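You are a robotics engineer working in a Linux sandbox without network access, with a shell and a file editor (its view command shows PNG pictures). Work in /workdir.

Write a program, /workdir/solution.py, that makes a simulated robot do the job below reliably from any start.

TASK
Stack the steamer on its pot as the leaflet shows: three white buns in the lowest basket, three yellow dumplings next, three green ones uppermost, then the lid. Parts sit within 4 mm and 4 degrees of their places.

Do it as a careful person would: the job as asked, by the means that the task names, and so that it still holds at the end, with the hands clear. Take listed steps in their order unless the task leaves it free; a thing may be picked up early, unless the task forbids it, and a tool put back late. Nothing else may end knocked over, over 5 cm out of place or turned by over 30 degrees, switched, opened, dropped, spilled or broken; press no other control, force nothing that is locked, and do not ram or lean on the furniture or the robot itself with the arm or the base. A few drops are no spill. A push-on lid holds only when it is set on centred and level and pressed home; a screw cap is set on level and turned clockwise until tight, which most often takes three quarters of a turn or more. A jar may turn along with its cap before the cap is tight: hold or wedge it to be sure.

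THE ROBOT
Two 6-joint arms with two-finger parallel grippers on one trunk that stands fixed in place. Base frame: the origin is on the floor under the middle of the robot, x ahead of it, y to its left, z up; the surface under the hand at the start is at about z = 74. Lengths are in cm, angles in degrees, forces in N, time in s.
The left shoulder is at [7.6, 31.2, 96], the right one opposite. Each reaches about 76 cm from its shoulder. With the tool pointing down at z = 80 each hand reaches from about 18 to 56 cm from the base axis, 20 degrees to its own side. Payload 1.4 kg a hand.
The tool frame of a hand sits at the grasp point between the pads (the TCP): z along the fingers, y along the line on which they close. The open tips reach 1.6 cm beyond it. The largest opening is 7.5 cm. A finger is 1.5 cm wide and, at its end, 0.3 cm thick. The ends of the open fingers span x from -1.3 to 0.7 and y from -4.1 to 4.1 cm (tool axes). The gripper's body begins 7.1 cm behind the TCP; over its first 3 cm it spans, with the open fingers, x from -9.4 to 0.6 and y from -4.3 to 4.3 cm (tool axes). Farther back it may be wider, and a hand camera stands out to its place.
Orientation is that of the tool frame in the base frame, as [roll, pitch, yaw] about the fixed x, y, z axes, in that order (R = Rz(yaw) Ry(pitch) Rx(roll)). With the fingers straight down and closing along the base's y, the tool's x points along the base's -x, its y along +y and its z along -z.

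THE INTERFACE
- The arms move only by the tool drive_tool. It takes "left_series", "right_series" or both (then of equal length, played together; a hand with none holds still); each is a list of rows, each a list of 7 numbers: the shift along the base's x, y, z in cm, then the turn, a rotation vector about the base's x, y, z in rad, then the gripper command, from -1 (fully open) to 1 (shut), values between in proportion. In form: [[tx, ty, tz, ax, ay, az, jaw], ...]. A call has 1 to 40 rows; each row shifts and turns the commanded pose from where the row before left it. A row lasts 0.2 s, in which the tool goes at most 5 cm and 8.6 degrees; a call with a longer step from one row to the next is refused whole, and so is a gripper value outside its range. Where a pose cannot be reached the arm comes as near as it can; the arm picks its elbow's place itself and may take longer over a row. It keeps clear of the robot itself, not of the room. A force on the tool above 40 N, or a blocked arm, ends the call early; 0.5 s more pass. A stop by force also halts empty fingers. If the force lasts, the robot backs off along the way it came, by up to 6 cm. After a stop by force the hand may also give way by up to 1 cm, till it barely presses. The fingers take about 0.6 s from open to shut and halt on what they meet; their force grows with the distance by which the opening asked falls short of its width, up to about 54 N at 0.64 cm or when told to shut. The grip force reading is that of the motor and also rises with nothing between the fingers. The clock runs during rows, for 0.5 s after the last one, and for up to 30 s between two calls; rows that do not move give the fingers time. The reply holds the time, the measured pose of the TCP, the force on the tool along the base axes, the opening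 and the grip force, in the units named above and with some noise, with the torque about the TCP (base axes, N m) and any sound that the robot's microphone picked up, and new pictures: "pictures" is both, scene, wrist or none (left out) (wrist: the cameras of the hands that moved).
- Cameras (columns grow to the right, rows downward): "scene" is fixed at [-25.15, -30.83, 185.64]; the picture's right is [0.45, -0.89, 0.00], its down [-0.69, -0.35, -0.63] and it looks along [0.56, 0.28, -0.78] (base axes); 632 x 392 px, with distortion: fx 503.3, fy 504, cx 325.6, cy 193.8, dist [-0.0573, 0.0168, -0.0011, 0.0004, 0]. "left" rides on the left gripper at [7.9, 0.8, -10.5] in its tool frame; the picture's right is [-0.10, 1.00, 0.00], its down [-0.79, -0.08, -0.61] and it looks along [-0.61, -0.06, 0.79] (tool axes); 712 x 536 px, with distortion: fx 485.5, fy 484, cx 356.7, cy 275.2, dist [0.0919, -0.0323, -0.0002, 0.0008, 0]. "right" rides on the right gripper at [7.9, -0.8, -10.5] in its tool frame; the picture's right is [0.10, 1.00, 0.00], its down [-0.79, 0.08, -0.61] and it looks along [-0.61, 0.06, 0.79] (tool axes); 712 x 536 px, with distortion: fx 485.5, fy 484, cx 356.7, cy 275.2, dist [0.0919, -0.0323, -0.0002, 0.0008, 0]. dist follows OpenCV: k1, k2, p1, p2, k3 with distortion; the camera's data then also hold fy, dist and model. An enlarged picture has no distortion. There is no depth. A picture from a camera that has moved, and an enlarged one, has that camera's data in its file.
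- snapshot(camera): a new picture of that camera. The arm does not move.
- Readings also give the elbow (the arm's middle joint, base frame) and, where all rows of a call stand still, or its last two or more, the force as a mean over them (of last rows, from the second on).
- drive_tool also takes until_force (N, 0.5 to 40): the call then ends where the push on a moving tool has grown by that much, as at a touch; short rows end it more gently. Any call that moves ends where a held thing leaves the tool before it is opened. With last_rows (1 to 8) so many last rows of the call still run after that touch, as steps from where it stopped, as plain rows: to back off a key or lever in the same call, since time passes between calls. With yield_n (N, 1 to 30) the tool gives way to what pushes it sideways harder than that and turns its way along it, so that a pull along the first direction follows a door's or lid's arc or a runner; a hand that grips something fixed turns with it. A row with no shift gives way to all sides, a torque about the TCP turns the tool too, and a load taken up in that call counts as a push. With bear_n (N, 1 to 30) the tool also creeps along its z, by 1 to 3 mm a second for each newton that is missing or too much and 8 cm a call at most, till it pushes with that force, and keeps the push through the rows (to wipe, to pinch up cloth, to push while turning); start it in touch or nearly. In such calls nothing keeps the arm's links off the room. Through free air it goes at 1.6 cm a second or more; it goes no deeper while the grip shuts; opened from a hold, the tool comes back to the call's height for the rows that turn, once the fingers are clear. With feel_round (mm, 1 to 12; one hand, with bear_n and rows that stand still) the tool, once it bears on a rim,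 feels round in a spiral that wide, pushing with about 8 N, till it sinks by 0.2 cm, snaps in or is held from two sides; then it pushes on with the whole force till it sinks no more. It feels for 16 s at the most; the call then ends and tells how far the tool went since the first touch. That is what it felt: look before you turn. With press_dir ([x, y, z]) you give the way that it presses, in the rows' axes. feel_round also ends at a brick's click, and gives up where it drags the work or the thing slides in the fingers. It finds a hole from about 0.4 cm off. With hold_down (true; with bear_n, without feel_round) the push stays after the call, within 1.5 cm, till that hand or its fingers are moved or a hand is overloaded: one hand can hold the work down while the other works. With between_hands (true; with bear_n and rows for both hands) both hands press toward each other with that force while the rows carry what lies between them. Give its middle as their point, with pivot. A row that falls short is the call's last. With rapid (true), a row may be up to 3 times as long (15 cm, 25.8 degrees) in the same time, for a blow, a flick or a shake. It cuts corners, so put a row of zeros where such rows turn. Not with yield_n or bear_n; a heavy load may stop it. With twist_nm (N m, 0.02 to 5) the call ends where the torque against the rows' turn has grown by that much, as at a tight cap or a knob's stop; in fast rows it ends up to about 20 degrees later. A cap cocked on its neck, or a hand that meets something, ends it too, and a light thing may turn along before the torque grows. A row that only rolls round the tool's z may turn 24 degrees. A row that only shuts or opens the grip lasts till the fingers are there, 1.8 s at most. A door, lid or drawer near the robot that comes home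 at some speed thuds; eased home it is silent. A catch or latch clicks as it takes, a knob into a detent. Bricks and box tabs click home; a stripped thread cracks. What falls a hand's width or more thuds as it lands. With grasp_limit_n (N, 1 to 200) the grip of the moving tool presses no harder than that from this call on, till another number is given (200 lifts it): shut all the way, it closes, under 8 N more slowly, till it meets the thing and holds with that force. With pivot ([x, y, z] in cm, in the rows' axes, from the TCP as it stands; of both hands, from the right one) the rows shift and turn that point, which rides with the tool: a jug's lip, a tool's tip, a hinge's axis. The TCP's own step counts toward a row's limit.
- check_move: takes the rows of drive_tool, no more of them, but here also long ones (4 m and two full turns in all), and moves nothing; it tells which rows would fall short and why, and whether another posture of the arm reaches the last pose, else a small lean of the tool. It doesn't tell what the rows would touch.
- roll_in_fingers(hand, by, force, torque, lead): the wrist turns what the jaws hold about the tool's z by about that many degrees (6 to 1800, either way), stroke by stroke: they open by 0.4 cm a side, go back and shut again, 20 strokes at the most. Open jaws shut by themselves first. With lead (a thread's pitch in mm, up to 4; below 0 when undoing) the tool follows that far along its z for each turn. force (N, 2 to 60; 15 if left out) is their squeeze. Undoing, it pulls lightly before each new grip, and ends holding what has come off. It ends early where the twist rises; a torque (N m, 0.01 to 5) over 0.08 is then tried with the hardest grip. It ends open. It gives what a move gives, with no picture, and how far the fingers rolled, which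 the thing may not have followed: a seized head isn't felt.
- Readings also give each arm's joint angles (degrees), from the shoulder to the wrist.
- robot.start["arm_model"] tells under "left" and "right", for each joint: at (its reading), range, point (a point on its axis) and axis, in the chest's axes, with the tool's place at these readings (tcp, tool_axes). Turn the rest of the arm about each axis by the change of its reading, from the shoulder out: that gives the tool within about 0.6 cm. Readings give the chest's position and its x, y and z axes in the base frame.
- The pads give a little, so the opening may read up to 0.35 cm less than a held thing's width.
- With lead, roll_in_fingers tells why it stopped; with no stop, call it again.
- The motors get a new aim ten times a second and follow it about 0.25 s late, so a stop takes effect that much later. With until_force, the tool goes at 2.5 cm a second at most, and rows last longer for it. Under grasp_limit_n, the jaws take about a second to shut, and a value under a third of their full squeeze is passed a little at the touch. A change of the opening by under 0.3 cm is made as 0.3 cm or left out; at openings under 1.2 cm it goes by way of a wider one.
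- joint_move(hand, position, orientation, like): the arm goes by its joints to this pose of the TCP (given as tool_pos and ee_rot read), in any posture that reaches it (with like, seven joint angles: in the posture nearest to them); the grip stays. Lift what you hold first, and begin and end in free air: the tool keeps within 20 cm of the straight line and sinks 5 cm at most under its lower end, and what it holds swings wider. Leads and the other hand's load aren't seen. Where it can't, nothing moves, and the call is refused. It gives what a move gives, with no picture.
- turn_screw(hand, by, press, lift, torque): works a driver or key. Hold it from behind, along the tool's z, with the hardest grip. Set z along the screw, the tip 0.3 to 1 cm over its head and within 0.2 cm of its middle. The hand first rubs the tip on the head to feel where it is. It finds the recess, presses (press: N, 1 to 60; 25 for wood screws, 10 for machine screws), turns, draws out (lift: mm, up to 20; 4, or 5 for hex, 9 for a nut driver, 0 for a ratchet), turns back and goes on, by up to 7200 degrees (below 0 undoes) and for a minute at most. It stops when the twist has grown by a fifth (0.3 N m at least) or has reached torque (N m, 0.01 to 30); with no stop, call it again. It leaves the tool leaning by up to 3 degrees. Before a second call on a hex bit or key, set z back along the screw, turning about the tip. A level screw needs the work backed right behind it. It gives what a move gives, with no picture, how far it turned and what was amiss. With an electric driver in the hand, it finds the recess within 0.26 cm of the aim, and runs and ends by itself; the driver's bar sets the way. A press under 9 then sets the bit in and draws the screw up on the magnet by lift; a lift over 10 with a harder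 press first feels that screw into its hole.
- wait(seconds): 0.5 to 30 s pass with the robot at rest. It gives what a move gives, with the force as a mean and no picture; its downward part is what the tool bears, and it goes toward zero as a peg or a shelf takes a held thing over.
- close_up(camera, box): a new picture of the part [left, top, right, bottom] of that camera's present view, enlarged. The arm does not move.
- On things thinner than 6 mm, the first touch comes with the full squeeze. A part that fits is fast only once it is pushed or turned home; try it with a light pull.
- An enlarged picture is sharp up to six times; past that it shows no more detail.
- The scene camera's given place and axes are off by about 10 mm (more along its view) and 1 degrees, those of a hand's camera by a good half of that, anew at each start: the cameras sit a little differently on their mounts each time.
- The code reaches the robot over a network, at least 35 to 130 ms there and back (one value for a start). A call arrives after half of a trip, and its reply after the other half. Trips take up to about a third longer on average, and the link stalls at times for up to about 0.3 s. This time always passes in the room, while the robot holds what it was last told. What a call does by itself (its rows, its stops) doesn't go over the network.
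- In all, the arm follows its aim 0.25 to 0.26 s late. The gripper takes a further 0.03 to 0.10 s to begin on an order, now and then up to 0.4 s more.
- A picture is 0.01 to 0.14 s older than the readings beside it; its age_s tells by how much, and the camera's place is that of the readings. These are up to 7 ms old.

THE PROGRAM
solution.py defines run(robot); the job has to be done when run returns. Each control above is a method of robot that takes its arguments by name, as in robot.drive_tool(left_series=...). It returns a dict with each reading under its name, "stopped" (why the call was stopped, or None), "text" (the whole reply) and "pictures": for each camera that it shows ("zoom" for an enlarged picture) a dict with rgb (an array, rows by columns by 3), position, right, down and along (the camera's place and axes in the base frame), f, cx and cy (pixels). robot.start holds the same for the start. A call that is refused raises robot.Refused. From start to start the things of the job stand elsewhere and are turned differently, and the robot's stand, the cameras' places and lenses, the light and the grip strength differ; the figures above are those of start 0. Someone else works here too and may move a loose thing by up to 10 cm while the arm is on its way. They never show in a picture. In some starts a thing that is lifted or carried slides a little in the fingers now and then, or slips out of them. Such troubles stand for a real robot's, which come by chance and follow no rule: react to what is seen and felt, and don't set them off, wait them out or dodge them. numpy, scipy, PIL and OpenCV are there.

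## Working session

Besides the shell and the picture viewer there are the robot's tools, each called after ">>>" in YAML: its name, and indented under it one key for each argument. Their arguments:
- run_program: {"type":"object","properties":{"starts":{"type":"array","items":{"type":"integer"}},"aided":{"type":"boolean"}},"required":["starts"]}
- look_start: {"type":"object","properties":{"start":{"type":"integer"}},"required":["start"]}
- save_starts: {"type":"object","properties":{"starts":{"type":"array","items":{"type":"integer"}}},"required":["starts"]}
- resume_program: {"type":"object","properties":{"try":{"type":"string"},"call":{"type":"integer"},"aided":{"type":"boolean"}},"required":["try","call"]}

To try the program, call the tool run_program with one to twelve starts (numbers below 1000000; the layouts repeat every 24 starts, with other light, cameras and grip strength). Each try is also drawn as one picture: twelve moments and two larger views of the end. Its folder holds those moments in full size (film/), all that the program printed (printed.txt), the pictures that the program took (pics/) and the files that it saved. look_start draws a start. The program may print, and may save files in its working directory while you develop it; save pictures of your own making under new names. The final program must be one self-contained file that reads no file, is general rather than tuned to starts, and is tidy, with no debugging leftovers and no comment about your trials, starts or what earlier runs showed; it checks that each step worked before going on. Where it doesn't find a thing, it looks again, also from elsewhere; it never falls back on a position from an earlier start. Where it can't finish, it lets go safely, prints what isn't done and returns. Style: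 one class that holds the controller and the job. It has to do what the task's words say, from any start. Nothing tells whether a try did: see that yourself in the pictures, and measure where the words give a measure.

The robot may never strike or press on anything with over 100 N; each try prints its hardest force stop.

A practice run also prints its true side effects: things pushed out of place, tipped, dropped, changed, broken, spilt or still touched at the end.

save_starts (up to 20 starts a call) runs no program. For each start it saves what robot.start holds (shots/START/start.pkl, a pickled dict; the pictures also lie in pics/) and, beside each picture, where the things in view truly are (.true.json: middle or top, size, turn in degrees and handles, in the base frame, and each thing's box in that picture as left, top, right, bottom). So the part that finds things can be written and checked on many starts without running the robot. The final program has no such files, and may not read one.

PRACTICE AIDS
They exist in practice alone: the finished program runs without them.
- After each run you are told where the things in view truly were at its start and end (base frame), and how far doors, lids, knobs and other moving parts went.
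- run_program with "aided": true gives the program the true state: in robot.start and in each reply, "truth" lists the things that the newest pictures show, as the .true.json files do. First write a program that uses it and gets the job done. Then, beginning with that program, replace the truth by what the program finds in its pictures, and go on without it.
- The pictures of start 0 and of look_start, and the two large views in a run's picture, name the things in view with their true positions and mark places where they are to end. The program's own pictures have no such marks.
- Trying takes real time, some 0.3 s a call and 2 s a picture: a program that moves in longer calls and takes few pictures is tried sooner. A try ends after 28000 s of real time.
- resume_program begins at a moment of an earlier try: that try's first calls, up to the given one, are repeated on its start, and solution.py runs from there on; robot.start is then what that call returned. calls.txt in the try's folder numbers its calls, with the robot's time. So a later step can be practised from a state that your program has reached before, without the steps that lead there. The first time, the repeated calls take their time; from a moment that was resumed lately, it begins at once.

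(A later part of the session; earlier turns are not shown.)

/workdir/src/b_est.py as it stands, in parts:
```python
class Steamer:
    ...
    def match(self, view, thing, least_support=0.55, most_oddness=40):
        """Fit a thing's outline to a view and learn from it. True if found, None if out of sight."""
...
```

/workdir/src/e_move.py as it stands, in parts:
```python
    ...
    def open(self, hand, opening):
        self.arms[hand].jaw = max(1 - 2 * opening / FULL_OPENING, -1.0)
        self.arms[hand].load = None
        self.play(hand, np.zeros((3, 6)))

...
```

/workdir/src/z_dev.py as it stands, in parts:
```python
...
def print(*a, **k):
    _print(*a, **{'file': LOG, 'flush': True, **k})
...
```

```bash
cd /workdir && grep -v "^   route\|^   viewpoint\|^discover" runs/013_start4/dev.log | cut -c1-230 | head -150
```

```text
handles 44.8
plan basket [74.8 38.3 74. ] left 1.93 4.0 tilt 52.0 incline 0.0 lean 0.0 heads -30.0 -25.0
   look 47 l t91 2 | ba 0.82/16 e[ 0.02 -0.05 -0.02] tl0/0
   settle 48 True 1 [-0.03 -0.56 -0.19 -0.16  0.75 -0.42] -> [ 0.15 -0.06  0.03 -0.04  0.14 -0.06]
   look 51 l t96 2 | ba 0.92/5 e[ 0.01 -0.05 -0.02] tl0/0
   settleH 52 True 1 [ 0.15  0.03 -0.    0.15  0.42  0.02] -> [0.06 0.05 0.   0.1  0.7  0.05]
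   settle 53 True 1 [-0.24  0.01 -1.15 -0.02  1.73  0.05] -> [ 0.06 -0.01  0.15 -0.23  0.58 -0.24]
closed basket 0.61 [ 0.07 -0.05  0.21 -0.34  0.58 -0.28]
   setting merit 1.70 [  0.     0.     0.     0.     0.   -40.09] held [   3.9     7.5     2.98  -33.25 -124.08   15.55]
   look 60 l t114 0 | 
   look 62 r t115 5 | po 0.91/6 e[0. 0. 0.] tl0/0 | ba* 0.93/0 e[ 0.07  0.06 -0.15] tl5/4 | sl -0.0 sh0.90 n8289 est -0.1 | sl 0.3 sh0.68 n3429 est -0.0 | sl* -0.2 sh0.81 n2138 est -0.2
   setting merit 1.70 [  0.     0.     0.     0.     0.   -38.83] held [   3.8     7.77    3.    -32.19 -125.08   18.01]
   settle 63 True 1 [-0.25 -0.5  -0.41 -1.54  1.7   0.99] -> [ 0.04  0.01 -0.18  0.04  0.93  0.76]
   look 66 r t121 6 | po 0.90/1 e[0. 0. 0.] tl0/0 | ba* 0.93/0 e[ 0.05  0.05 -0.06] tl2/2 | sl 0.0 sh0.89 n8236 est -0.1 | sl 0.3 sh0.79 n6563 est 0.0 | sl* 0.6 sh0.87 n2073 est 0.5
   setting merit 1.70 [  0.     0.     0.     0.     0.   -38.85] held [   3.74    7.78    2.99  -32.38 -125.16   17.65]
   settleH 72 False 6 [ 0.34 -0.12  0.    0.42 -0.18  0.23] -> [0.09 0.06 0.   0.37 0.47 0.41]
   look 75 r t134 5 | po 0.70/0 e[0. 0. 0.] tl0/0 | ba* 0.92/8 e[-0.    0.02 -0.05] tl1/1 | sl 0.0 sh0.90 n8045 est -0.1 | sl 0.2 sh0.83 n6717 est 0.0 | sl* 0.0 sh0.82 n2118 est 0.3
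seated? [ -0.16  -0.2    0.05  -0.14  -0.82 -39.18] -0.5
   look 78 r t137 6 | po 0.80/0 e[0. 0. 0.] tl0/0 | ba* 0.93/0 e[ 0.04 -0.02 -0.07] tl1/1 | sl 0.0 sh0.90 n7998 est -0.0 | sl 0.2 sh0.80 n6661 est 0.1 | sl* 0.3 sh0.87 n2101 est 0.3
   setting merit 1.70 [  0.     0.     0.     0.     0.   -38.72] held [   3.71    7.61    2.94  -32.43 -125.15   17.54]
   settleH 79 True 1 [ 0.35  0.02  0.   -0.03 -0.29  0.49] -> [-0.05  0.03  0.    0.51  0.44  0.25]
   look 82 r t144 5 | po 0.88/2 e[0. 0. 0.] tl0/0 | ba* 0.96/1 e[ 0.04 -0.02 -0.09] tl1/1 | sl 0.0 sh0.90 n7944 est -0.0 | sl 0.2 sh0.83 n6732 est 0.1 | sl* 0.3 sh0.83 n2101 est 0.6
seated? [  0.19  -0.04   0.01  -0.08  -0.88 -38.87] -0.2
   look 88 l t155 3 | po 0.65/4 e[0. 0. 0.] tl0/0 | ba 0.89/0 e[ 0.05 -0.   -0.03] tl0/0 | sl 0.5 sh0.92 n9993 est 0.5
   look 92 r t159 11 | po 0.77/9 e[0. 0. 0.] tl0/0 | ba 0.97/1 e[ 0.03 -0.02 -0.03] tl0/0 | sl 0.3 sh0.90 n10147 est 0.4 | sl 0.2 sh0.82 n3390 est -0.0 | sl 0.1 sh0.85 n4798 est 0.1
reviewed basket [0.12 0.03 0.17 0.39] [2]
plan bun [59.4 22.7 75.2] left 1.58 6.8 tilt 48.0 incline 0.0 lean 0.0 heads 6.0 -21.0
   look 99 l t174 2 | bu 0.88/2 e[-0.03 -0.02 -0.01] tl0/0
   settle 101 True 2 [0.04 0.47 0.01 0.91 0.46 0.62] -> [-0.01 -0.02  0.01  0.25  0.55 -0.38]
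   look 104 l t180 4 | gr 0.95/1 e[-0.1  -0.13 -0.04] tl0/0 | bu 0.79/4 e[-0.03 -0.03 -0.01] tl0/0 | sh 0.82/4 e[ 0.01 -0.02 -0.02] tl0/0
   settleH 107 True 3 [ 0.18 -0.44  0.   -0.04 -0.06 -0.37] -> [-0.08  0.11  0.    0.04  0.84  0.23]
   settle 109 True 2 [-0.53  0.2  -1.32  0.31  2.27  0.23] -> [ 0.06  0.05  0.13 -0.07  0.41  0.18]
closed bun 3.7 [ 0.03  0.02  0.15 -0.07  0.45  0.13]
   look 114 l t193 4 | bu 0.85/3 e[ 0.04  0.1  -0.01] tl0/0 | gr 0.95/1 e[-0.11 -0.13 -0.04] tl0/0 | bu* 0.95/1 e[ 0.05 -0.01 -0.03] tl1/0
   setting merit 0.99 [  0.    0.    0.1   0.    0.  -60. ] held [   1.25    0.      1.88    6.8  -130.88   -2.86]
   look 119 l t202 2 | ba 0.90/3 e[ 0.02 -0.03 -0.01] tl0/0 | bu* 0.96/1 e[ 0.16 -0.17 -0.15] tl6/6
   look 121 r t204 8 | ba 0.96/1 e[ 0.01 -0.03 -0.01] tl0/0 | bu* 1.00/3 e[ 0.12 -0.02 -0.07] tl7/6 | sl -0.0 sh0.83 n4191 est 0.3
   setting merit 0.99 [  0.    0.    0.1   0.    0.  -72. ] held [   1.26    0.      1.88    6.42 -132.27   -3.8 ]
   look 125 l t207 2 | ba 0.93/7 e[ 0.02 -0.03 -0.01] tl0/0 | bu* 0.88/0 e[ 0.07  0.07 -0.11] tl6/5
   look 127 r t209 8 | ba 0.98/1 e[ 0.01 -0.02 -0.01] tl0/0 | bu* 0.95/1 e[ 0.05  0.08 -0.12] tl7/5 | sl -0.1 sh0.82 n4195 est 0.2
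   setting merit 0.94 [  0.    0.    0.1   0.    0.  -75. ] held [   1.27   -0.01    1.9     6.19 -132.93   -4.37]
   settle 128 True 1 [ 0.27  0.32 -0.45  1.55  0.63 -2.9 ] -> [ 0.1   0.14  0.03  0.7   0.79 -0.94]
   settleH 135 False 6 [ 0.25 -0.09  0.   -0.18  0.12  0.2 ] -> [ 0.03 -0.    0.   -0.02  0.69  0.28]
   settle 136 True 0 [ 0.01 -0.02  0.24 -0.07  0.59  0.26] -> [ 0.01 -0.02  0.24 -0.07  0.59  0.26]
plan bun [53.8 16.8 75.2] right 0.95 5.8 tilt 54.0 incline -6.0 lean 0.0 heads 60.0 51.0
   look 147 r t247 3 | bu 0.80/1 e[ 0.03  0.09 -0.02] tl0/0 | gr 0.80/2 e[-0.1  -0.14 -0.05] tl0/0
   settle 147 True 0 [-0.16  0.04 -0.03  0.05  0.18  0.04] -> [-0.16  0.04 -0.03  0.05  0.18  0.04]
   look 150 r t251 1 | bu 0.90/1 e[ 0.03  0.09 -0.02] tl0/0
   settleH 150 True 0 [ 0.11  0.14 -0.    0.13 -0.02 -0.  ] -> [ 0.11  0.14 -0.    0.13 -0.02 -0.  ]
   settle 151 True 1 [-0.09 -0.05 -0.99 -0.46  0.64 -0.01] -> [-0.    0.03 -0.01 -0.23  0.32  0.09]
closed bun 3.82 [-0.04  0.    0.   -0.24  0.46  0.04]
   look 155 r t257 1 | bu* 0.93/2 e[-0.06  0.07  0.01] tl0/0
   setting merit 0.76 [  0.    0.    0.1   0.    0.  -54. ] held [   1.43    0.18    1.8    72.09 -106.48  -28.22]
   look 162 r t271 2 | ba 1.00/7 e[ 0.03 -0.02 -0.03] tl0/0 | bu* 1.00/0 e[-0.15  0.05  0.16] tl6/6
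   look 164 l t272 5 | ba 0.91/2 e[ 0.   -0.06 -0.02] tl0/0 | bu 0.88/2 e[-0.08 -0.02 -0.02] tl0/0 | bu* 1.00/2 e[-0.25 -0.04  0.09] tl6/6 | sl -0.5 sh0.84 n2682 est 0.0
   setting merit 0.73 [  0.    0.    0.1   0.    0.  -57. ] held [   1.5     0.22    1.79   72.56 -106.89  -27.67]
   settle 165 True 1 [ 0.2   0.13 -0.07 -0.71  0.68 -3.06] -> [-0.14  0.25 -0.19 -0.73  0.91 -0.53]
   settleH 167 True 1 [ 0.09  0.08 -0.   -0.06 -0.1   0.03] -> [ 0.07  0.07  0.   -0.1  -0.16  0.15]
   settle 168 True 0 [ 0.01 -0.01 -0.38 -0.28  0.15  0.11] -> [ 0.01 -0.01 -0.38 -0.28  0.15  0.11]
plan bun [40.8 12.1 75.2] left 0.45 6.8 tilt 33.0 incline -13.0 lean 0.0 heads 24.0 -33.0
   look 177 l t301 6 | ba 0.96/4 e[ 0.   -0.08 -0.02] tl0/0 | sh 1.00/2 e[-0.08 -0.03 -0.04] tl0/0 | gr 0.97/1 e[-0.05 -0.09 -0.05] tl0/0 | bu 0.95/2 e[ 0.06 -0.03 -0.02] tl0/0
   settle 177 True 0 [-0.21 -0.11 -0.13  0.06  0.35 -0.23] -> [-0.21 -0.11 -0.13  0.06  0.35 -0.23]
   look 180 l t304 6 | sh 0.93/4 e[-0.08 -0.03 -0.04] tl0/0 | gr 0.97/1 e[-0.05 -0.09 -0.04] tl0/0 | bu 1.00/1 e[ 0.06 -0.04 -0.02] tl0/0 | gr 0.95/2 e[-0.03  0.05 -0.05] tl0/0
   settleH 181 True 1 [ 0.4  -0.32  0.   -0.34 -0.24 -0.31] -> [ 0.1   0.01  0.    0.45  0.46 -0.23]
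   settle 184 True 3 [-0.34  0.32 -1.11  1.39  1.89 -0.2 ] -> [ 0.12 -0.14 -0.08  1.26 -0.22 -0.54]
closed bun 4.08 [ 0.13 -0.19 -0.06  1.22 -0.29 -0.6 ]
   look 188 l t316 6 | sh 1.00/0 e[-0.08 -0.04 -0.04] tl0/0 | gr 0.90/1 e[-0.05 -0.09 -0.04] tl0/0 | gr 0.91/0 e[-0.03  0.06 -0.05] tl0/0 | bu* 0.77/2 e[-0.01 -0.05 -0.04] tl1/0
   setting merit 0.35 [   0.      0.      0.45   -0.     -0.   -102.  ] held [   1.06    0.31    2.27   61.71 -134.75    2.44]
   look 193 l t328 3 | ba 0.89/3 e[ 0.03 -0.05 -0.02] tl0/0 | bu 1.00/1 e[-0.13  0.04 -0.02] tl0/0 | bu* 0.80/1 e[ 0.08  0.04 -0.13] tl6/5
   look 195 r t330 9 | ba 0.96/1 e[ 0.01 -0.05 -0.01] tl0/0 | bu 1.00/2 e[-0.08 -0.   -0.03] tl0/0 | bu 1.00/1 e[-0.04 -0.04 -0.03] tl0/0 | bu* 0.92/0 e[-0.03  0.04 -0.13] tl6/5
   setting merit 0.43 [   0.      0.      0.45   -0.     -0.   -102.  ] held [   1.07    0.31    2.29   61.94 -134.86    3.01]
   settle 197 True 2 [ 0.29  0.19 -0.41 -0.2   0.77 -0.19] -> [ 0.14 -0.09  0.56 -0.05 -0.05 -0.32]
   settleH 200 True 2 [ 0.23 -0.24  0.    0.21 -0.14 -0.52] -> [ 0.05  0.    0.    0.35  0.29 -0.28]
   settle 201 True 0 [-0.05  0.11 -0.44  0.6   0.88 -0.22] -> [-0.05  0.11 -0.44  0.6   0.88 -0.22]
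   look 207 l t356 8 | po 0.62/3 e[0. 0. 0.] tl0/0 | ba 0.98/2 e[ 0.02 -0.02 -0.01] tl0/0 | bu 0.70/0 e[-0.08  0.01 -0.03] tl0/0 | bu 0.60/4 e[-0.02  0.02 -0.03] tl0/0 | bu 0.88/0 e[-0.05 -0.04 -0.02] tl0/0 | sl 0.1 sh0.87 n1409 e
   look 211 r t365 7 | po 0.68/1 e[0. 0. 0.] tl0/0 | ba 0.96/2 e[ 0.02 -0.02 -0.01] tl0/0 | bu 0.68/3 e[-0.05  0.04 -0.03] tl0/0 | bu 0.78/1 e[-0.05 -0.07 -0.02] tl0/0 | bu 0.87/3 e[ 0.    0.01 -0.03] tl0/0 | sl -0.0 sh0.88 n4812 
reviewed bun [0.21 0.02 0.08 0.  ] [2, 2, 2]
reviewed bun [0.17 0.02 0.02 0.  ] [2, 2, 2]
reviewed bun [0.09 0.01 0.03 0.  ] [2, 2, 2]
plan basket [80.8 17.3 74. ] left 0.8 4.0 tilt 60.0 incline 0.0 lean 24.0 heads 17.0 17.0
plan basket [ 49.2 -12.3  74. ] right 2.0 4.0 tilt 44.0 incline 0.0 lean 0.0 heads 102.0 62.0
   look 218 r t379 7 | ba 0.92/7 e[ 0.01 -0.04 -0.01] tl0/0 | sl -0.2 sh0.75 n2656 est -0.0
   settle 219 True 1 [-0.02  0.28  0.17  0.21 -0.5   0.47] -> [ 0.06  0.14  0.15  0.04 -0.53  0.23]
   look 222 r t384 4 | ba 0.74/1 e[ 0.01 -0.04 -0.01] tl0/0
   settleH 224 True 2 [ 0.71  0.05  0.   -0.16 -0.97 -0.05] -> [ 0.05 -0.05  0.   -0.2   0.73 -0.03]
   settle 225 True 1 [-0.35 -0.13 -0.89 -0.49  2.08 -0.03] -> [-0.02 -0.06 -0.14 -0.25  0.94 -0.02]
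closed basket 0.61 [ 0.01 -0.06 -0.04 -0.24  0.89 -0.12]
   setting merit 1.50 [  0.     0.     0.     0.     0.   -84.97] held [  3.67  -7.47   3.46 113.28 -90.92 -44.97]
   look 232 r t402 3 | ba* 0.78/7 e[0.83 0.72 0.4 ] tl5/7
   look 234 l t403 8 | po 0.71/2 e[0. 0. 0.] tl0/0 | ba 0.91/1 e[ 0.02 -0.01 -0.02] tl0/0 | bu 0.78/7 e[-0.1  -0.03 -0.03] tl0/0 | bu 0.68/1 e[-0.07  0.06 -0.04] tl0/0 | ba* 0.40/7 e[0.04 0.04 0.06] tl6/7 | ba* 0.97/2 e[0.04 0.04 
   setting merit 1.42 [  0.     0.     0.     0.     0.   -87.98] held [  2.99  -7.68   3.73 113.93 -93.35 -47.08]
   settle 236 True 2 [-0.66 -0.28 -0.8   1.49  2.38 -2.84] -> [ 0.2  -0.08  0.09  0.49 -0.7  -0.6 ]
   look 239 l t411 6 | po 0.88/0 e[0. 0. 0.] tl0/0 | ba 0.80/1 e[ 0.02 -0.01 -0.01] tl0/0 | ba* 0.94/1 e[-0.04  0.02 -0.01] tl3/3 | sl 0.2 sh0.93 n8573 est 0.1 | sl* 0.5 sh0.90 n4370 est -0.0
   setting merit -inf False held [  3.    -7.62   3.76 114.13 -93.51 -46.83]
the basket cannot be set down as it is held
   settle 244 True 1 [ 0.3  -0.07 -0.64 -0.33  0.23 -0.23] -> [ 0.08  0.1  -0.34  1.7   1.35 -0.9 ]
plan basket [80.8 17.2 74. ] left 0.81 4.0 tilt 60.0 incline 0.0 lean 24.0 heads 17.0 17.0
   look 253 l t442 1 | 
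   settle 254 True 1 [-0.34 -0.83 -0.26 -0.45  0.89  0.01] -> [-0.09 -0.23 -0.06 -0.73  0.15  0.29]
   look 257 l t448 1 | ba 0.86/18 e[ 0.01 -0.28 -0.05] tl1/0
   settleH 259 True 2 [ 0.42  0.34 -0.    0.03 -0.34  0.08] -> [ 0.01  0.03 -0.    0.6   1.11  0.19]
   settle 262 True 3 [-0.24  0.07 -1.08  0.72  1.99  0.19] -> [ 0.11 -0.05 -0.02  0.94  0.53  0.66]
closed basket 0.56 [ 0.01 -0.13 -0.15  0.73  0.87  0.74]
   setting merit 1.70 [  0.     0.     0.     0.     0.   -58.07] held [   4.83   -7.45    2.67   31.   -116.63  -16.48]
   look 269 l t470 0 | 
   look 271 r t471 8 | ba 0.94/1 e[ 0.02 -0.01 -0.01] tl0/0 | bu 0.82/3 e[-0.   -0.02 -0.04] tl0/0 | ba* 0.98/1 e[-0.02 -0.04  0.01] tl3/3 | sl 1.1 sh0.81 n1907 est 1.0 | sl* 0.5 sh0.73 n7985 est 0.4
   setting merit 1.70 [  0.   0.   0.   0.   0. -61.] held [   4.93   -7.51    3.16   29.39 -113.93  -18.53]
   settle 272 True 1 [-0.35 -0.31 -0.15  2.13 -2.39 -2.58] -> [-0.02 -0.22  0.13  0.3  -2.45 -1.33]
   look 275 r t477 7 | ba 0.76/3 e[ 0.02 -0.01 -0.01] tl0/0 | ba* 0.95/1 e[ 0.05  0.03 -0.  ] tl1/2 | sl 1.1 sh0.81 n1910 est 1.1 | sl* 0.3 sh0.90 n9301 est 0.5
   setting merit 1.70 [  0.     0.     0.     0.     0.   -60.75] held [   4.94   -7.54    3.09   29.39 -113.9   -18.54]
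   settleH 278 True 3 [ 0.29 -0.07  0.   -0.39  0.05  0.3 ] -> [0.   0.02 0.   0.16 0.53 0.31]
   look 281 r t486 7 | ba 0.72/1 e[ 0.01 -0.01 -0.  ] tl0/0 | ba* 0.88/2 e[ 0.02  0.04 -0.02] tl1/1 | sl 1.2 sh0.82 n1887 est 1.1 | sl* 0.2 sh0.91 n9514 est 0.4
seated? [ -0.    -0.07   0.08   0.15  -0.65 -61.06] -0.4
   look 287 l t498 2 | ba 0.80/9 e[ 0.03  0.02 -0.  ] tl0/0 | ba 0.89/0 e[0.05 0.09 0.01] tl0/0 | sl 0.5 sh0.90 n9400 est 0.4
   look 291 r t501 7 | ba 0.63/1 e[ 0.01 -0.01 -0.  ] tl0/0 | ba 0.87/5 e[0.04 0.03 0.02] tl0/0 | sl 0.3 sh0.90 n9397 est 0.4
reviewed basket [0.1  0.02 0.11 0.39] [2]
plan shumai [57.8 29.9 75.2] left 1.93 5.9 tilt 54.0 incline 0.0 lean 0.0 heads -78.0 -21.0
   look 298 l t517 8 | ba 0.84/1 e[ 0.   -0.02  0.  ] tl0/0 | ba 0.87/0 e[0.02 0.01 0.03] tl0/0 | gr 0.88/6 e[-0.06 -0.06 -0.06] tl0/0 | sh 0.97/1 e[ 0.04  0.04 -0.02] tl0/0
   settle 299 True 1 [ 0.72  0.34  0.33  0.4  -1.76  0.53] -> [ 0.16  0.14  0.21  0.58 -0.17  0.31]
   look 302 l t522 7 | ba 0.71/2 e[-0.   -0.03  0.01] tl0/0 | ba 0.78/1 e[0.02 0.   0.02] tl0/0 | gr 0.93/1 e[-0.06 -0.06 -0.06] tl0/0 | sh 0.95/1 e[ 0.03  0.04 -0.02] tl0/0
   settleH 303 True 1 [ 0.43  0.03  0.    0.67 -0.6  -0.24] -> [-0.11 -0.12  0.   -0.09  0.92 -0.17]
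   settle 307 True 4 [-0.42 -0.2  -0.87 -0.31  1.92 -0.18] -> [ 0.04  0.03  0.    0.71  0.37 -0.58]
closed shumai 3.02 [-0.28 -0.06 -0.03  0.73  1.32 -0.66]
   look 311 l t535 3 | gr 0.93/2 e[-0.07 -0.06 -0.06] tl0/0 | sh* 0.85/3 e[ 0.02 -0.03  0.05] tl0/0
   setting merit 1.20 [ 0.   0.   0.1  0.   0.  12. ] held [   2.     -0.04    2.04  -82.02 -101.24   41.43]
   look 317 l t548 2 | ba 0.99/3 e[ 0.01 -0.    0.  ] tl0/0 | sh* 0.86/4 e[ 0.02 -0.06 -0.04] tl8/6
   look 319 r t549 4 | ba 0.96/2 e[ 0.02 -0.01  0.  ] tl0/0 | sh* 1.00/3 e[-0.    0.05  0.11] tl7/6 | sl 0.2 sh0.86 n4212 est 0.3
   setting merit 1.28 [ 0.   0.   0.1  0.   0.  12. ] held [   1.96   -0.04    1.99  -82.97 -101.55   39.88]
   settle 320 True 1 [-0.08 -0.41 -0.76  1.3   1.61  0.07] -> [ 0.06 -0.18  0.22  0.73  1.03  0.02]
   settleH 325 True 4 [ 0.15 -0.07 -0.   -0.29  0.12 -0.08] -> [ 0.04 -0.03 -0.    0.    0.25  0.08]
   settle 326 True 0 [ 0.01 -0.02 -0.2   0.09  0.43  0.08] -> [ 0.01 -0.02 -0.2   0.09  0.43  0.08]
plan shumai [48.1 10.8 75.2] left 1.37 5.9 tilt 48.0 incline 0.0 lean 0.0 heads 0.0 15.0
   look 335 l t580 3 | ba 0.76/2 e[-0.01 -0.02  0.  ] tl0/0 | ba 0.80/1 e[ 0.   -0.01  0.01] tl0/0 | sh 1.00/1 e[-0.06  0.03 -0.03] tl0/0
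   settle 335 True 0 [-0.13  0.14  0.07 -0.12  0.01  0.8 ] -> [-0.13  0.14  0.07 -0.12  0.01  0.8 ]
   look 338 l t583 3 | ba 0.82/2 e[-0.   -0.02  0.01] tl0/0 | sh 0.97/1 e[-0.06  0.03 -0.03] tl0/0 | gr 0.90/2 e[-0.03 -0.   -0.06] tl0/0
   settleH 339 True 1 [ 0.24 -0.25  0.   -0.5  -0.03  0.16] -> [ 0.09 -0.13  0.   -0.19  0.39  0.19]
   settle 340 True 1 [-0.26  0.1  -1.04  0.5   1.56  0.2 ] -> [-0.06 -0.04  0.01  0.04  0.83  0.21]
closed shumai 3.1 [-0.04  0.01  0.04  0.18  0.75  0.32]
   look 344 l t591 4 | ba 0.77/3 e[ 0.01 -0.03  0.01] tl0/0 | gr 0.86/2 e[-0.03  0.   -0.06] tl0/0 | gr 0.89/1 e[-0.05  0.15 -0.06] tl0/0 | sh* 0.97/4 e[-0.05  0.01 -0.03] tl0/0
   setting merit 0.77 [  0.    0.    0.1   0.    0.  -27. ] held [   1.86    0.01    2.18   -0.2  -131.73    0.55]
   look 349 l t600 2 | ba 0.98/3 e[0.02 0.01 0.01] tl0/0 | sh* 0.97/0 e[ 0.12  0.08 -0.11] tl6/5
   look 351 r t601 3 | ba 0.94/1 e[0.01 0.01 0.01] tl0/0 | sh 0.93/0 e[-0.01  0.01  0.  ] tl0/0 | sh* 0.78/2 e[ 0.2   0.1  -0.05] tl6/5
   setting merit 0.82 [  0.    0.    0.1   0.    0.  -27. ] held [   1.8     0.      2.21   -0.42 -131.41    0.06]
   settle 352 True 1 [-0.03  0.35 -0.61  0.67  0.3   0.18] -> [ 0.23  0.09  0.19  0.07 -0.57 -0.01]
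   settleH 354 True 1 [ 0.01 -0.09  0.   -0.51  0.02  0.08] -> [ 0.01  0.    0.   -0.26 -0.02  0.19]
   settle 355 True 0 [ 0.01 -0.03  0.13 -0.29 -0.07  0.14] -> [ 0.01 -0.03  0.13 -0.29 -0.07  0.14]
plan shumai [35.2  6.2 75.2] left 0.95 5.9 tilt 36.0 incline -5.0 lean 0.0 heads 48.0 -3.0
   look 364 l t631 5 | ba 0.70/5 e[-0.   -0.02  0.01] tl0/0 | gr 0.82/4 e[-0.05  0.15 -0.06] tl0/0 | sh 0.97/4 e[ 0.04  0.01 -0.04] tl0/0
   settle 364 True 0 [-0.09  0.07 -0.   -0.05  0.16  0.25] -> [-0.09  0.07 -0.   -0.05  0.16  0.25]
   look 367 l t634 4 | gr 0.85/3 e[-0.05  0.14 -0.06] tl0/0 | sh 0.90/4 e[ 0.04  0.01 -0.04] tl0/0
```

View /workdir/runs/013_start4/film.png

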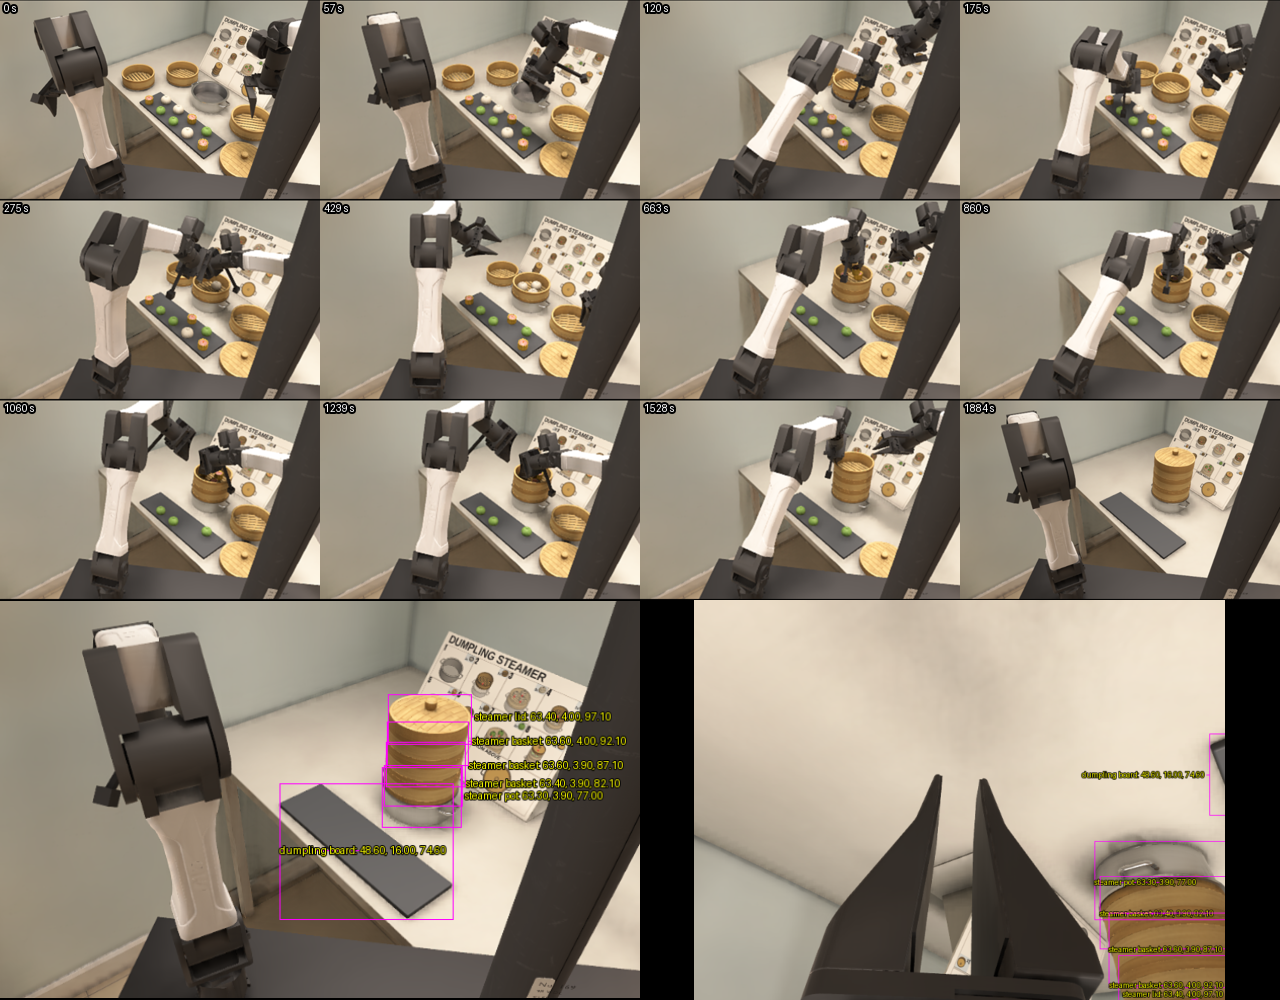

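```bash
cd /workdir && cat > dev/brief.py <<'E'
import sys,re
run=sys.argv[1]; lo=int(sys.argv[2]) if len(sys.argv)>2 else 0; hi=int(sys.argv[3]) if len(sys.argv)>3 else 10**9
mode=sys.argv[4] if len(sys.argv)>4 else 'b'
n=0
for l in open(f'/workdir/runs/{run}/dev.log'):
    m=re.match(r'\s+(look|settleH?) (\d+)',l)
    if m: n=int(m.group(2))
    if not lo<=n<=hi: continue
    l=re.sub(r' +',' ',l.rstrip()).replace('[ ','[').replace(' ]',']')
    if mode=='b':
        if re.match(r' (look|route|viewpoint|setting)|discover',l): continue
        if l.startswith(' settle') and 'True' in l: continue
        print(n,l[:170])
    elif mode=='m':
        if re.match(r' (route|viewpoint)|discover',l): continue
        if l.startswith(' look'):
            p=l.split(' | '); l=' | '.join([p[0]]+[x for x in p[1:] if '*' in x and not x.startswith('sl') or 'MISS' in x])
        print(l[:220])
    else: print(l[:330])
E
python dev/brief.py 013_start4 360
```

```text
369 closed shumai 3.14 [-0.03 0.08 0.14 0.57 0.82 0.1]
399 reviewed shumai [0.35 0.04 0.14 0.] [2, 2, 2]
399 reviewed shumai [0.34 0.02 0.06 0.] [2, 2, 2]
399 reviewed shumai [0.42 0.02 0.15 0.] [2, 2, 2]
399 plan shumai [65.8 0.9 85.4] left 1.72 5.9 tilt 54.0 incline 0.0 lean 0.0 heads -45.0 -9.0
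412 closed shumai 2.98 [0.04 -0.01 0.4 -0.01 -0.22 -0.03]
431 plan shumai [64.2 7.2 85.4] right 1.38 4.9 tilt 57.0 incline 0.0 lean 0.0 heads 42.0 39.0
449 closed shumai 3.04 [0.03 0.13 0.26 -0.49 0.05 -0.76]
467 plan shumai [59.9 2.8 85.3] left 0.64 4.9 tilt 36.0 incline -9.0 lean 0.0 heads -24.0 -21.0
482 closed shumai 3.01 [0.32 -0.15 0.46 -0.4 -0.84 0.19]
517 reviewed shumai [0.61 0.01 0.18 0.] [2, 2, 2]
517 reviewed shumai [0.18 0.03 0.22 0.] [2, 2, 2]
517 reviewed shumai [0.8 0.01 0.13 0.] [2, 2, 2]
517 plan shumai [66.5 0.8 85.4] left 1.61 5.9 tilt 54.0 incline 0.0 lean 0.0 heads -30.0 -9.0
535 closed shumai 2.98 [0.02 -0.02 0.17 0.19 0.12 -0.1]
553 plan shumai [59.7 2. 85.4] left 0.37 4.9 tilt 36.0 incline -9.0 lean 0.0 heads -9.0 -21.0
565  settle 565 False 3 [0.04 0.47 -0.22 -0.11 0.2 0.4] -> [-0.09 -0.15 -0.52 -0.25 -0.07 -0.25]
572 closed shumai 3.34 [-0.1 0.07 0.19 0.05 0.47 -0.02]
600 reviewed shumai [0.15 0.05 0.1 0.] [2, 2, 2]
600 reviewed shumai [0.37 0.03 0.2 0.] [2, 2, 2]
600 reviewed shumai [0.38 0.02 0.04 0.] [2, 2, 2]
600 plan shumai [64.4 7.6 85.5] right 1.36 4.9 tilt 57.0 incline 0.0 lean 0.0 heads 45.0 39.0
614 closed shumai 2.99 [-0.16 -0.07 -0.12 -0.62 0.46 -1.03]
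632 plan shumai [60.1 3.2 85.4] left 0.76 4.9 tilt 36.0 incline -9.0 lean 0.0 heads -24.0 -21.0
650 closed shumai 3.14 [-0.07 0.02 -0.15 0.23 0.57 -0.02]
680 reviewed shumai [0.51 0.03 0.24 0.] [2, 2, 2]
680 reviewed shumai [0.66 0.02 0.1 0.] [2, 2, 2]
680 reviewed shumai [0.51 0.03 0.19 0.] [2, 2, 2]
680 plan shumai [65.8 0.7 85.4] left 1.7 5.9 tilt 54.0 incline 0.0 lean 0.0 heads -42.0 -9.0
693 closed shumai 3.07 [0.18 -0.12 0.1 -1.39 0.28 -0.96]
708 plan shumai [63.9 7.1 85.4] right 1.41 4.9 tilt 57.0 incline 0.0 lean 0.0 heads 48.0 39.0
724 closed shumai 3.02 [-0.16 0.04 -0.06 -0.78 0.49 -0.94]
739 plan shumai [59.8 2.6 85.3] left 0.58 4.9 tilt 36.0 incline -9.0 lean 0.0 heads -24.0 -21.0
755 closed shumai 2.98 [-0.08 0.01 -0.27 0.18 0.45 0.25]
782 reviewed shumai [0.09 0. 0.14 0.] [2, 2, 2]
782 reviewed shumai [0.3 0.03 0.18 0.] [2, 2, 2]
782 reviewed shumai [0.16 0.01 0.14 0.] [2, 2, 2]
782 plan basket [49.1 -12.5 74.] right 1.93 4.0 tilt 52.0 incline 0.0 lean 0.0 heads 103.0 58.0
794 closed basket 0.58 [0.01 -0.03 0.04 0.08 -0.77 0.28]
809 seated? [-0.02 -0.13 0.03 0.16 0.02 -89.11] 0.3
819 reviewed basket [0.26 0.12 0.17 0.1] [2]
819 plan basket [63.3 3.6 89.1] left 2.07 4.0 tilt 44.0 incline 0.0 lean 0.0 heads 16.0 16.0
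833 closed basket 0.62 [0.03 -0.06 -0.02 -0.48 0.33 -0.52]
850 seated? [0.03 0.03 0.17 0.2 -0.56 -92.57] 0.2
860 reviewed basket [0.33 0.03 0.26 0.4] [2]
860 plan basket [63.5 3.8 89.3] left 2.07 4.0 tilt 44.0 incline 0.0 lean 0.0 heads 12.0 12.0
875 closed basket 0.66 [0. -0. 0.52 0.06 -0.36 -0.39]
892 seated? [-0.04 -0.01 0.05 -0.1 -0.41 -94.95] 0.1
902 reviewed basket [0.36 0.07 0.2 0.47] [2]
902 plan basket [63.5 3.8 89.2] left 2.07 4.0 tilt 44.0 incline 0.0 lean 0.0 heads -2.0 -3.0
917 closed basket 0.61 [0.02 -0.07 -0.06 0.06 -0.17 -0.]
934 seated? [0.08 0.02 0.08 0.16 -0.64 -97.62] 0.3
944 reviewed basket [0.2 0. 0.33 0.57] [2]
944 plan green [52.1 23.9 75.2] left 1.5 6.1 tilt 54.0 incline 0.0 lean 0.0 heads 24.0 -15.0
958 closed green 3.26 [-0.09 -0.01 -0.09 0.98 1.51 0.16]
974 plan green [46.4 18. 75.2] left 0.01 5.1 tilt 57.0 incline 7.0 lean 0.0 heads -90.0 21.0
974 plan green [42.4 4.9 75.2] left 0.01 5.1 tilt 57.0 incline 7.0 lean 0.0 heads 12.0 21.0
991 closed green 3.23 [-0.07 0.05 -0.07 1.34 0.28 0.41]
1011  settle 1011 False 3 [-0.18 0.17 0.06 0.29 0.29 0.17] -> [0.06 -0.05 -0.08 -0.24 -0.09 -0.06]
1011 plan green [46.4 18. 75.2] left -0.3 6.1 tilt 39.0 incline -15.0 lean 0.0 heads 30.0 -39.0
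1028  settle 1028 False 6 [-0.3 0.13 -0.76 0.98 1.98 0.37] -> [-0.16 0.01 -0.35 1.03 1.35 0.31]
1028 closed green 3.42 [-0.19 -0.19 -0.08 0.1 1.56 0.07]
1054 reviewed green [0.25 0.01 0.1 0.] [2, 2, 2]
1054 reviewed green [0.27 0.05 0. 0.] [2, 2, 2]
1054 reviewed green [0.25 0.02 0.07 0.] [2, 2, 2]
1054 plan lid [30.4 -7.7 74.] left 2.53 4.9 tilt 54.0 incline 0.0 lean 0.0 heads -138.0 -39.0
1069 closed lid 2.32 [0.09 -0.1 0.24 0.56 0.33 0.01]
1085 seated? [0.14 0. -0.02 0.27 0.27 50.92] 0
1095 reviewed lid [0.31 0.1 0.14 0.] [2]
1095 plan lid [63.8 3.7 94.3] left 2.53 4.9 tilt 54.0 incline 0.0 lean 0.0 heads -36.0 -39.0
1107 closed lid 2.32 [-0.02 -0.04 0.14 0.01 -0.1 -0.01]
1122 seated? [-0. 0.06 0.04 0.17 0.33 50.85] 0
1132 reviewed lid [0.24 0.05 0.82 0.] [2]
1132 The steamer is stacked.
1132 END 1136 1884.3
```

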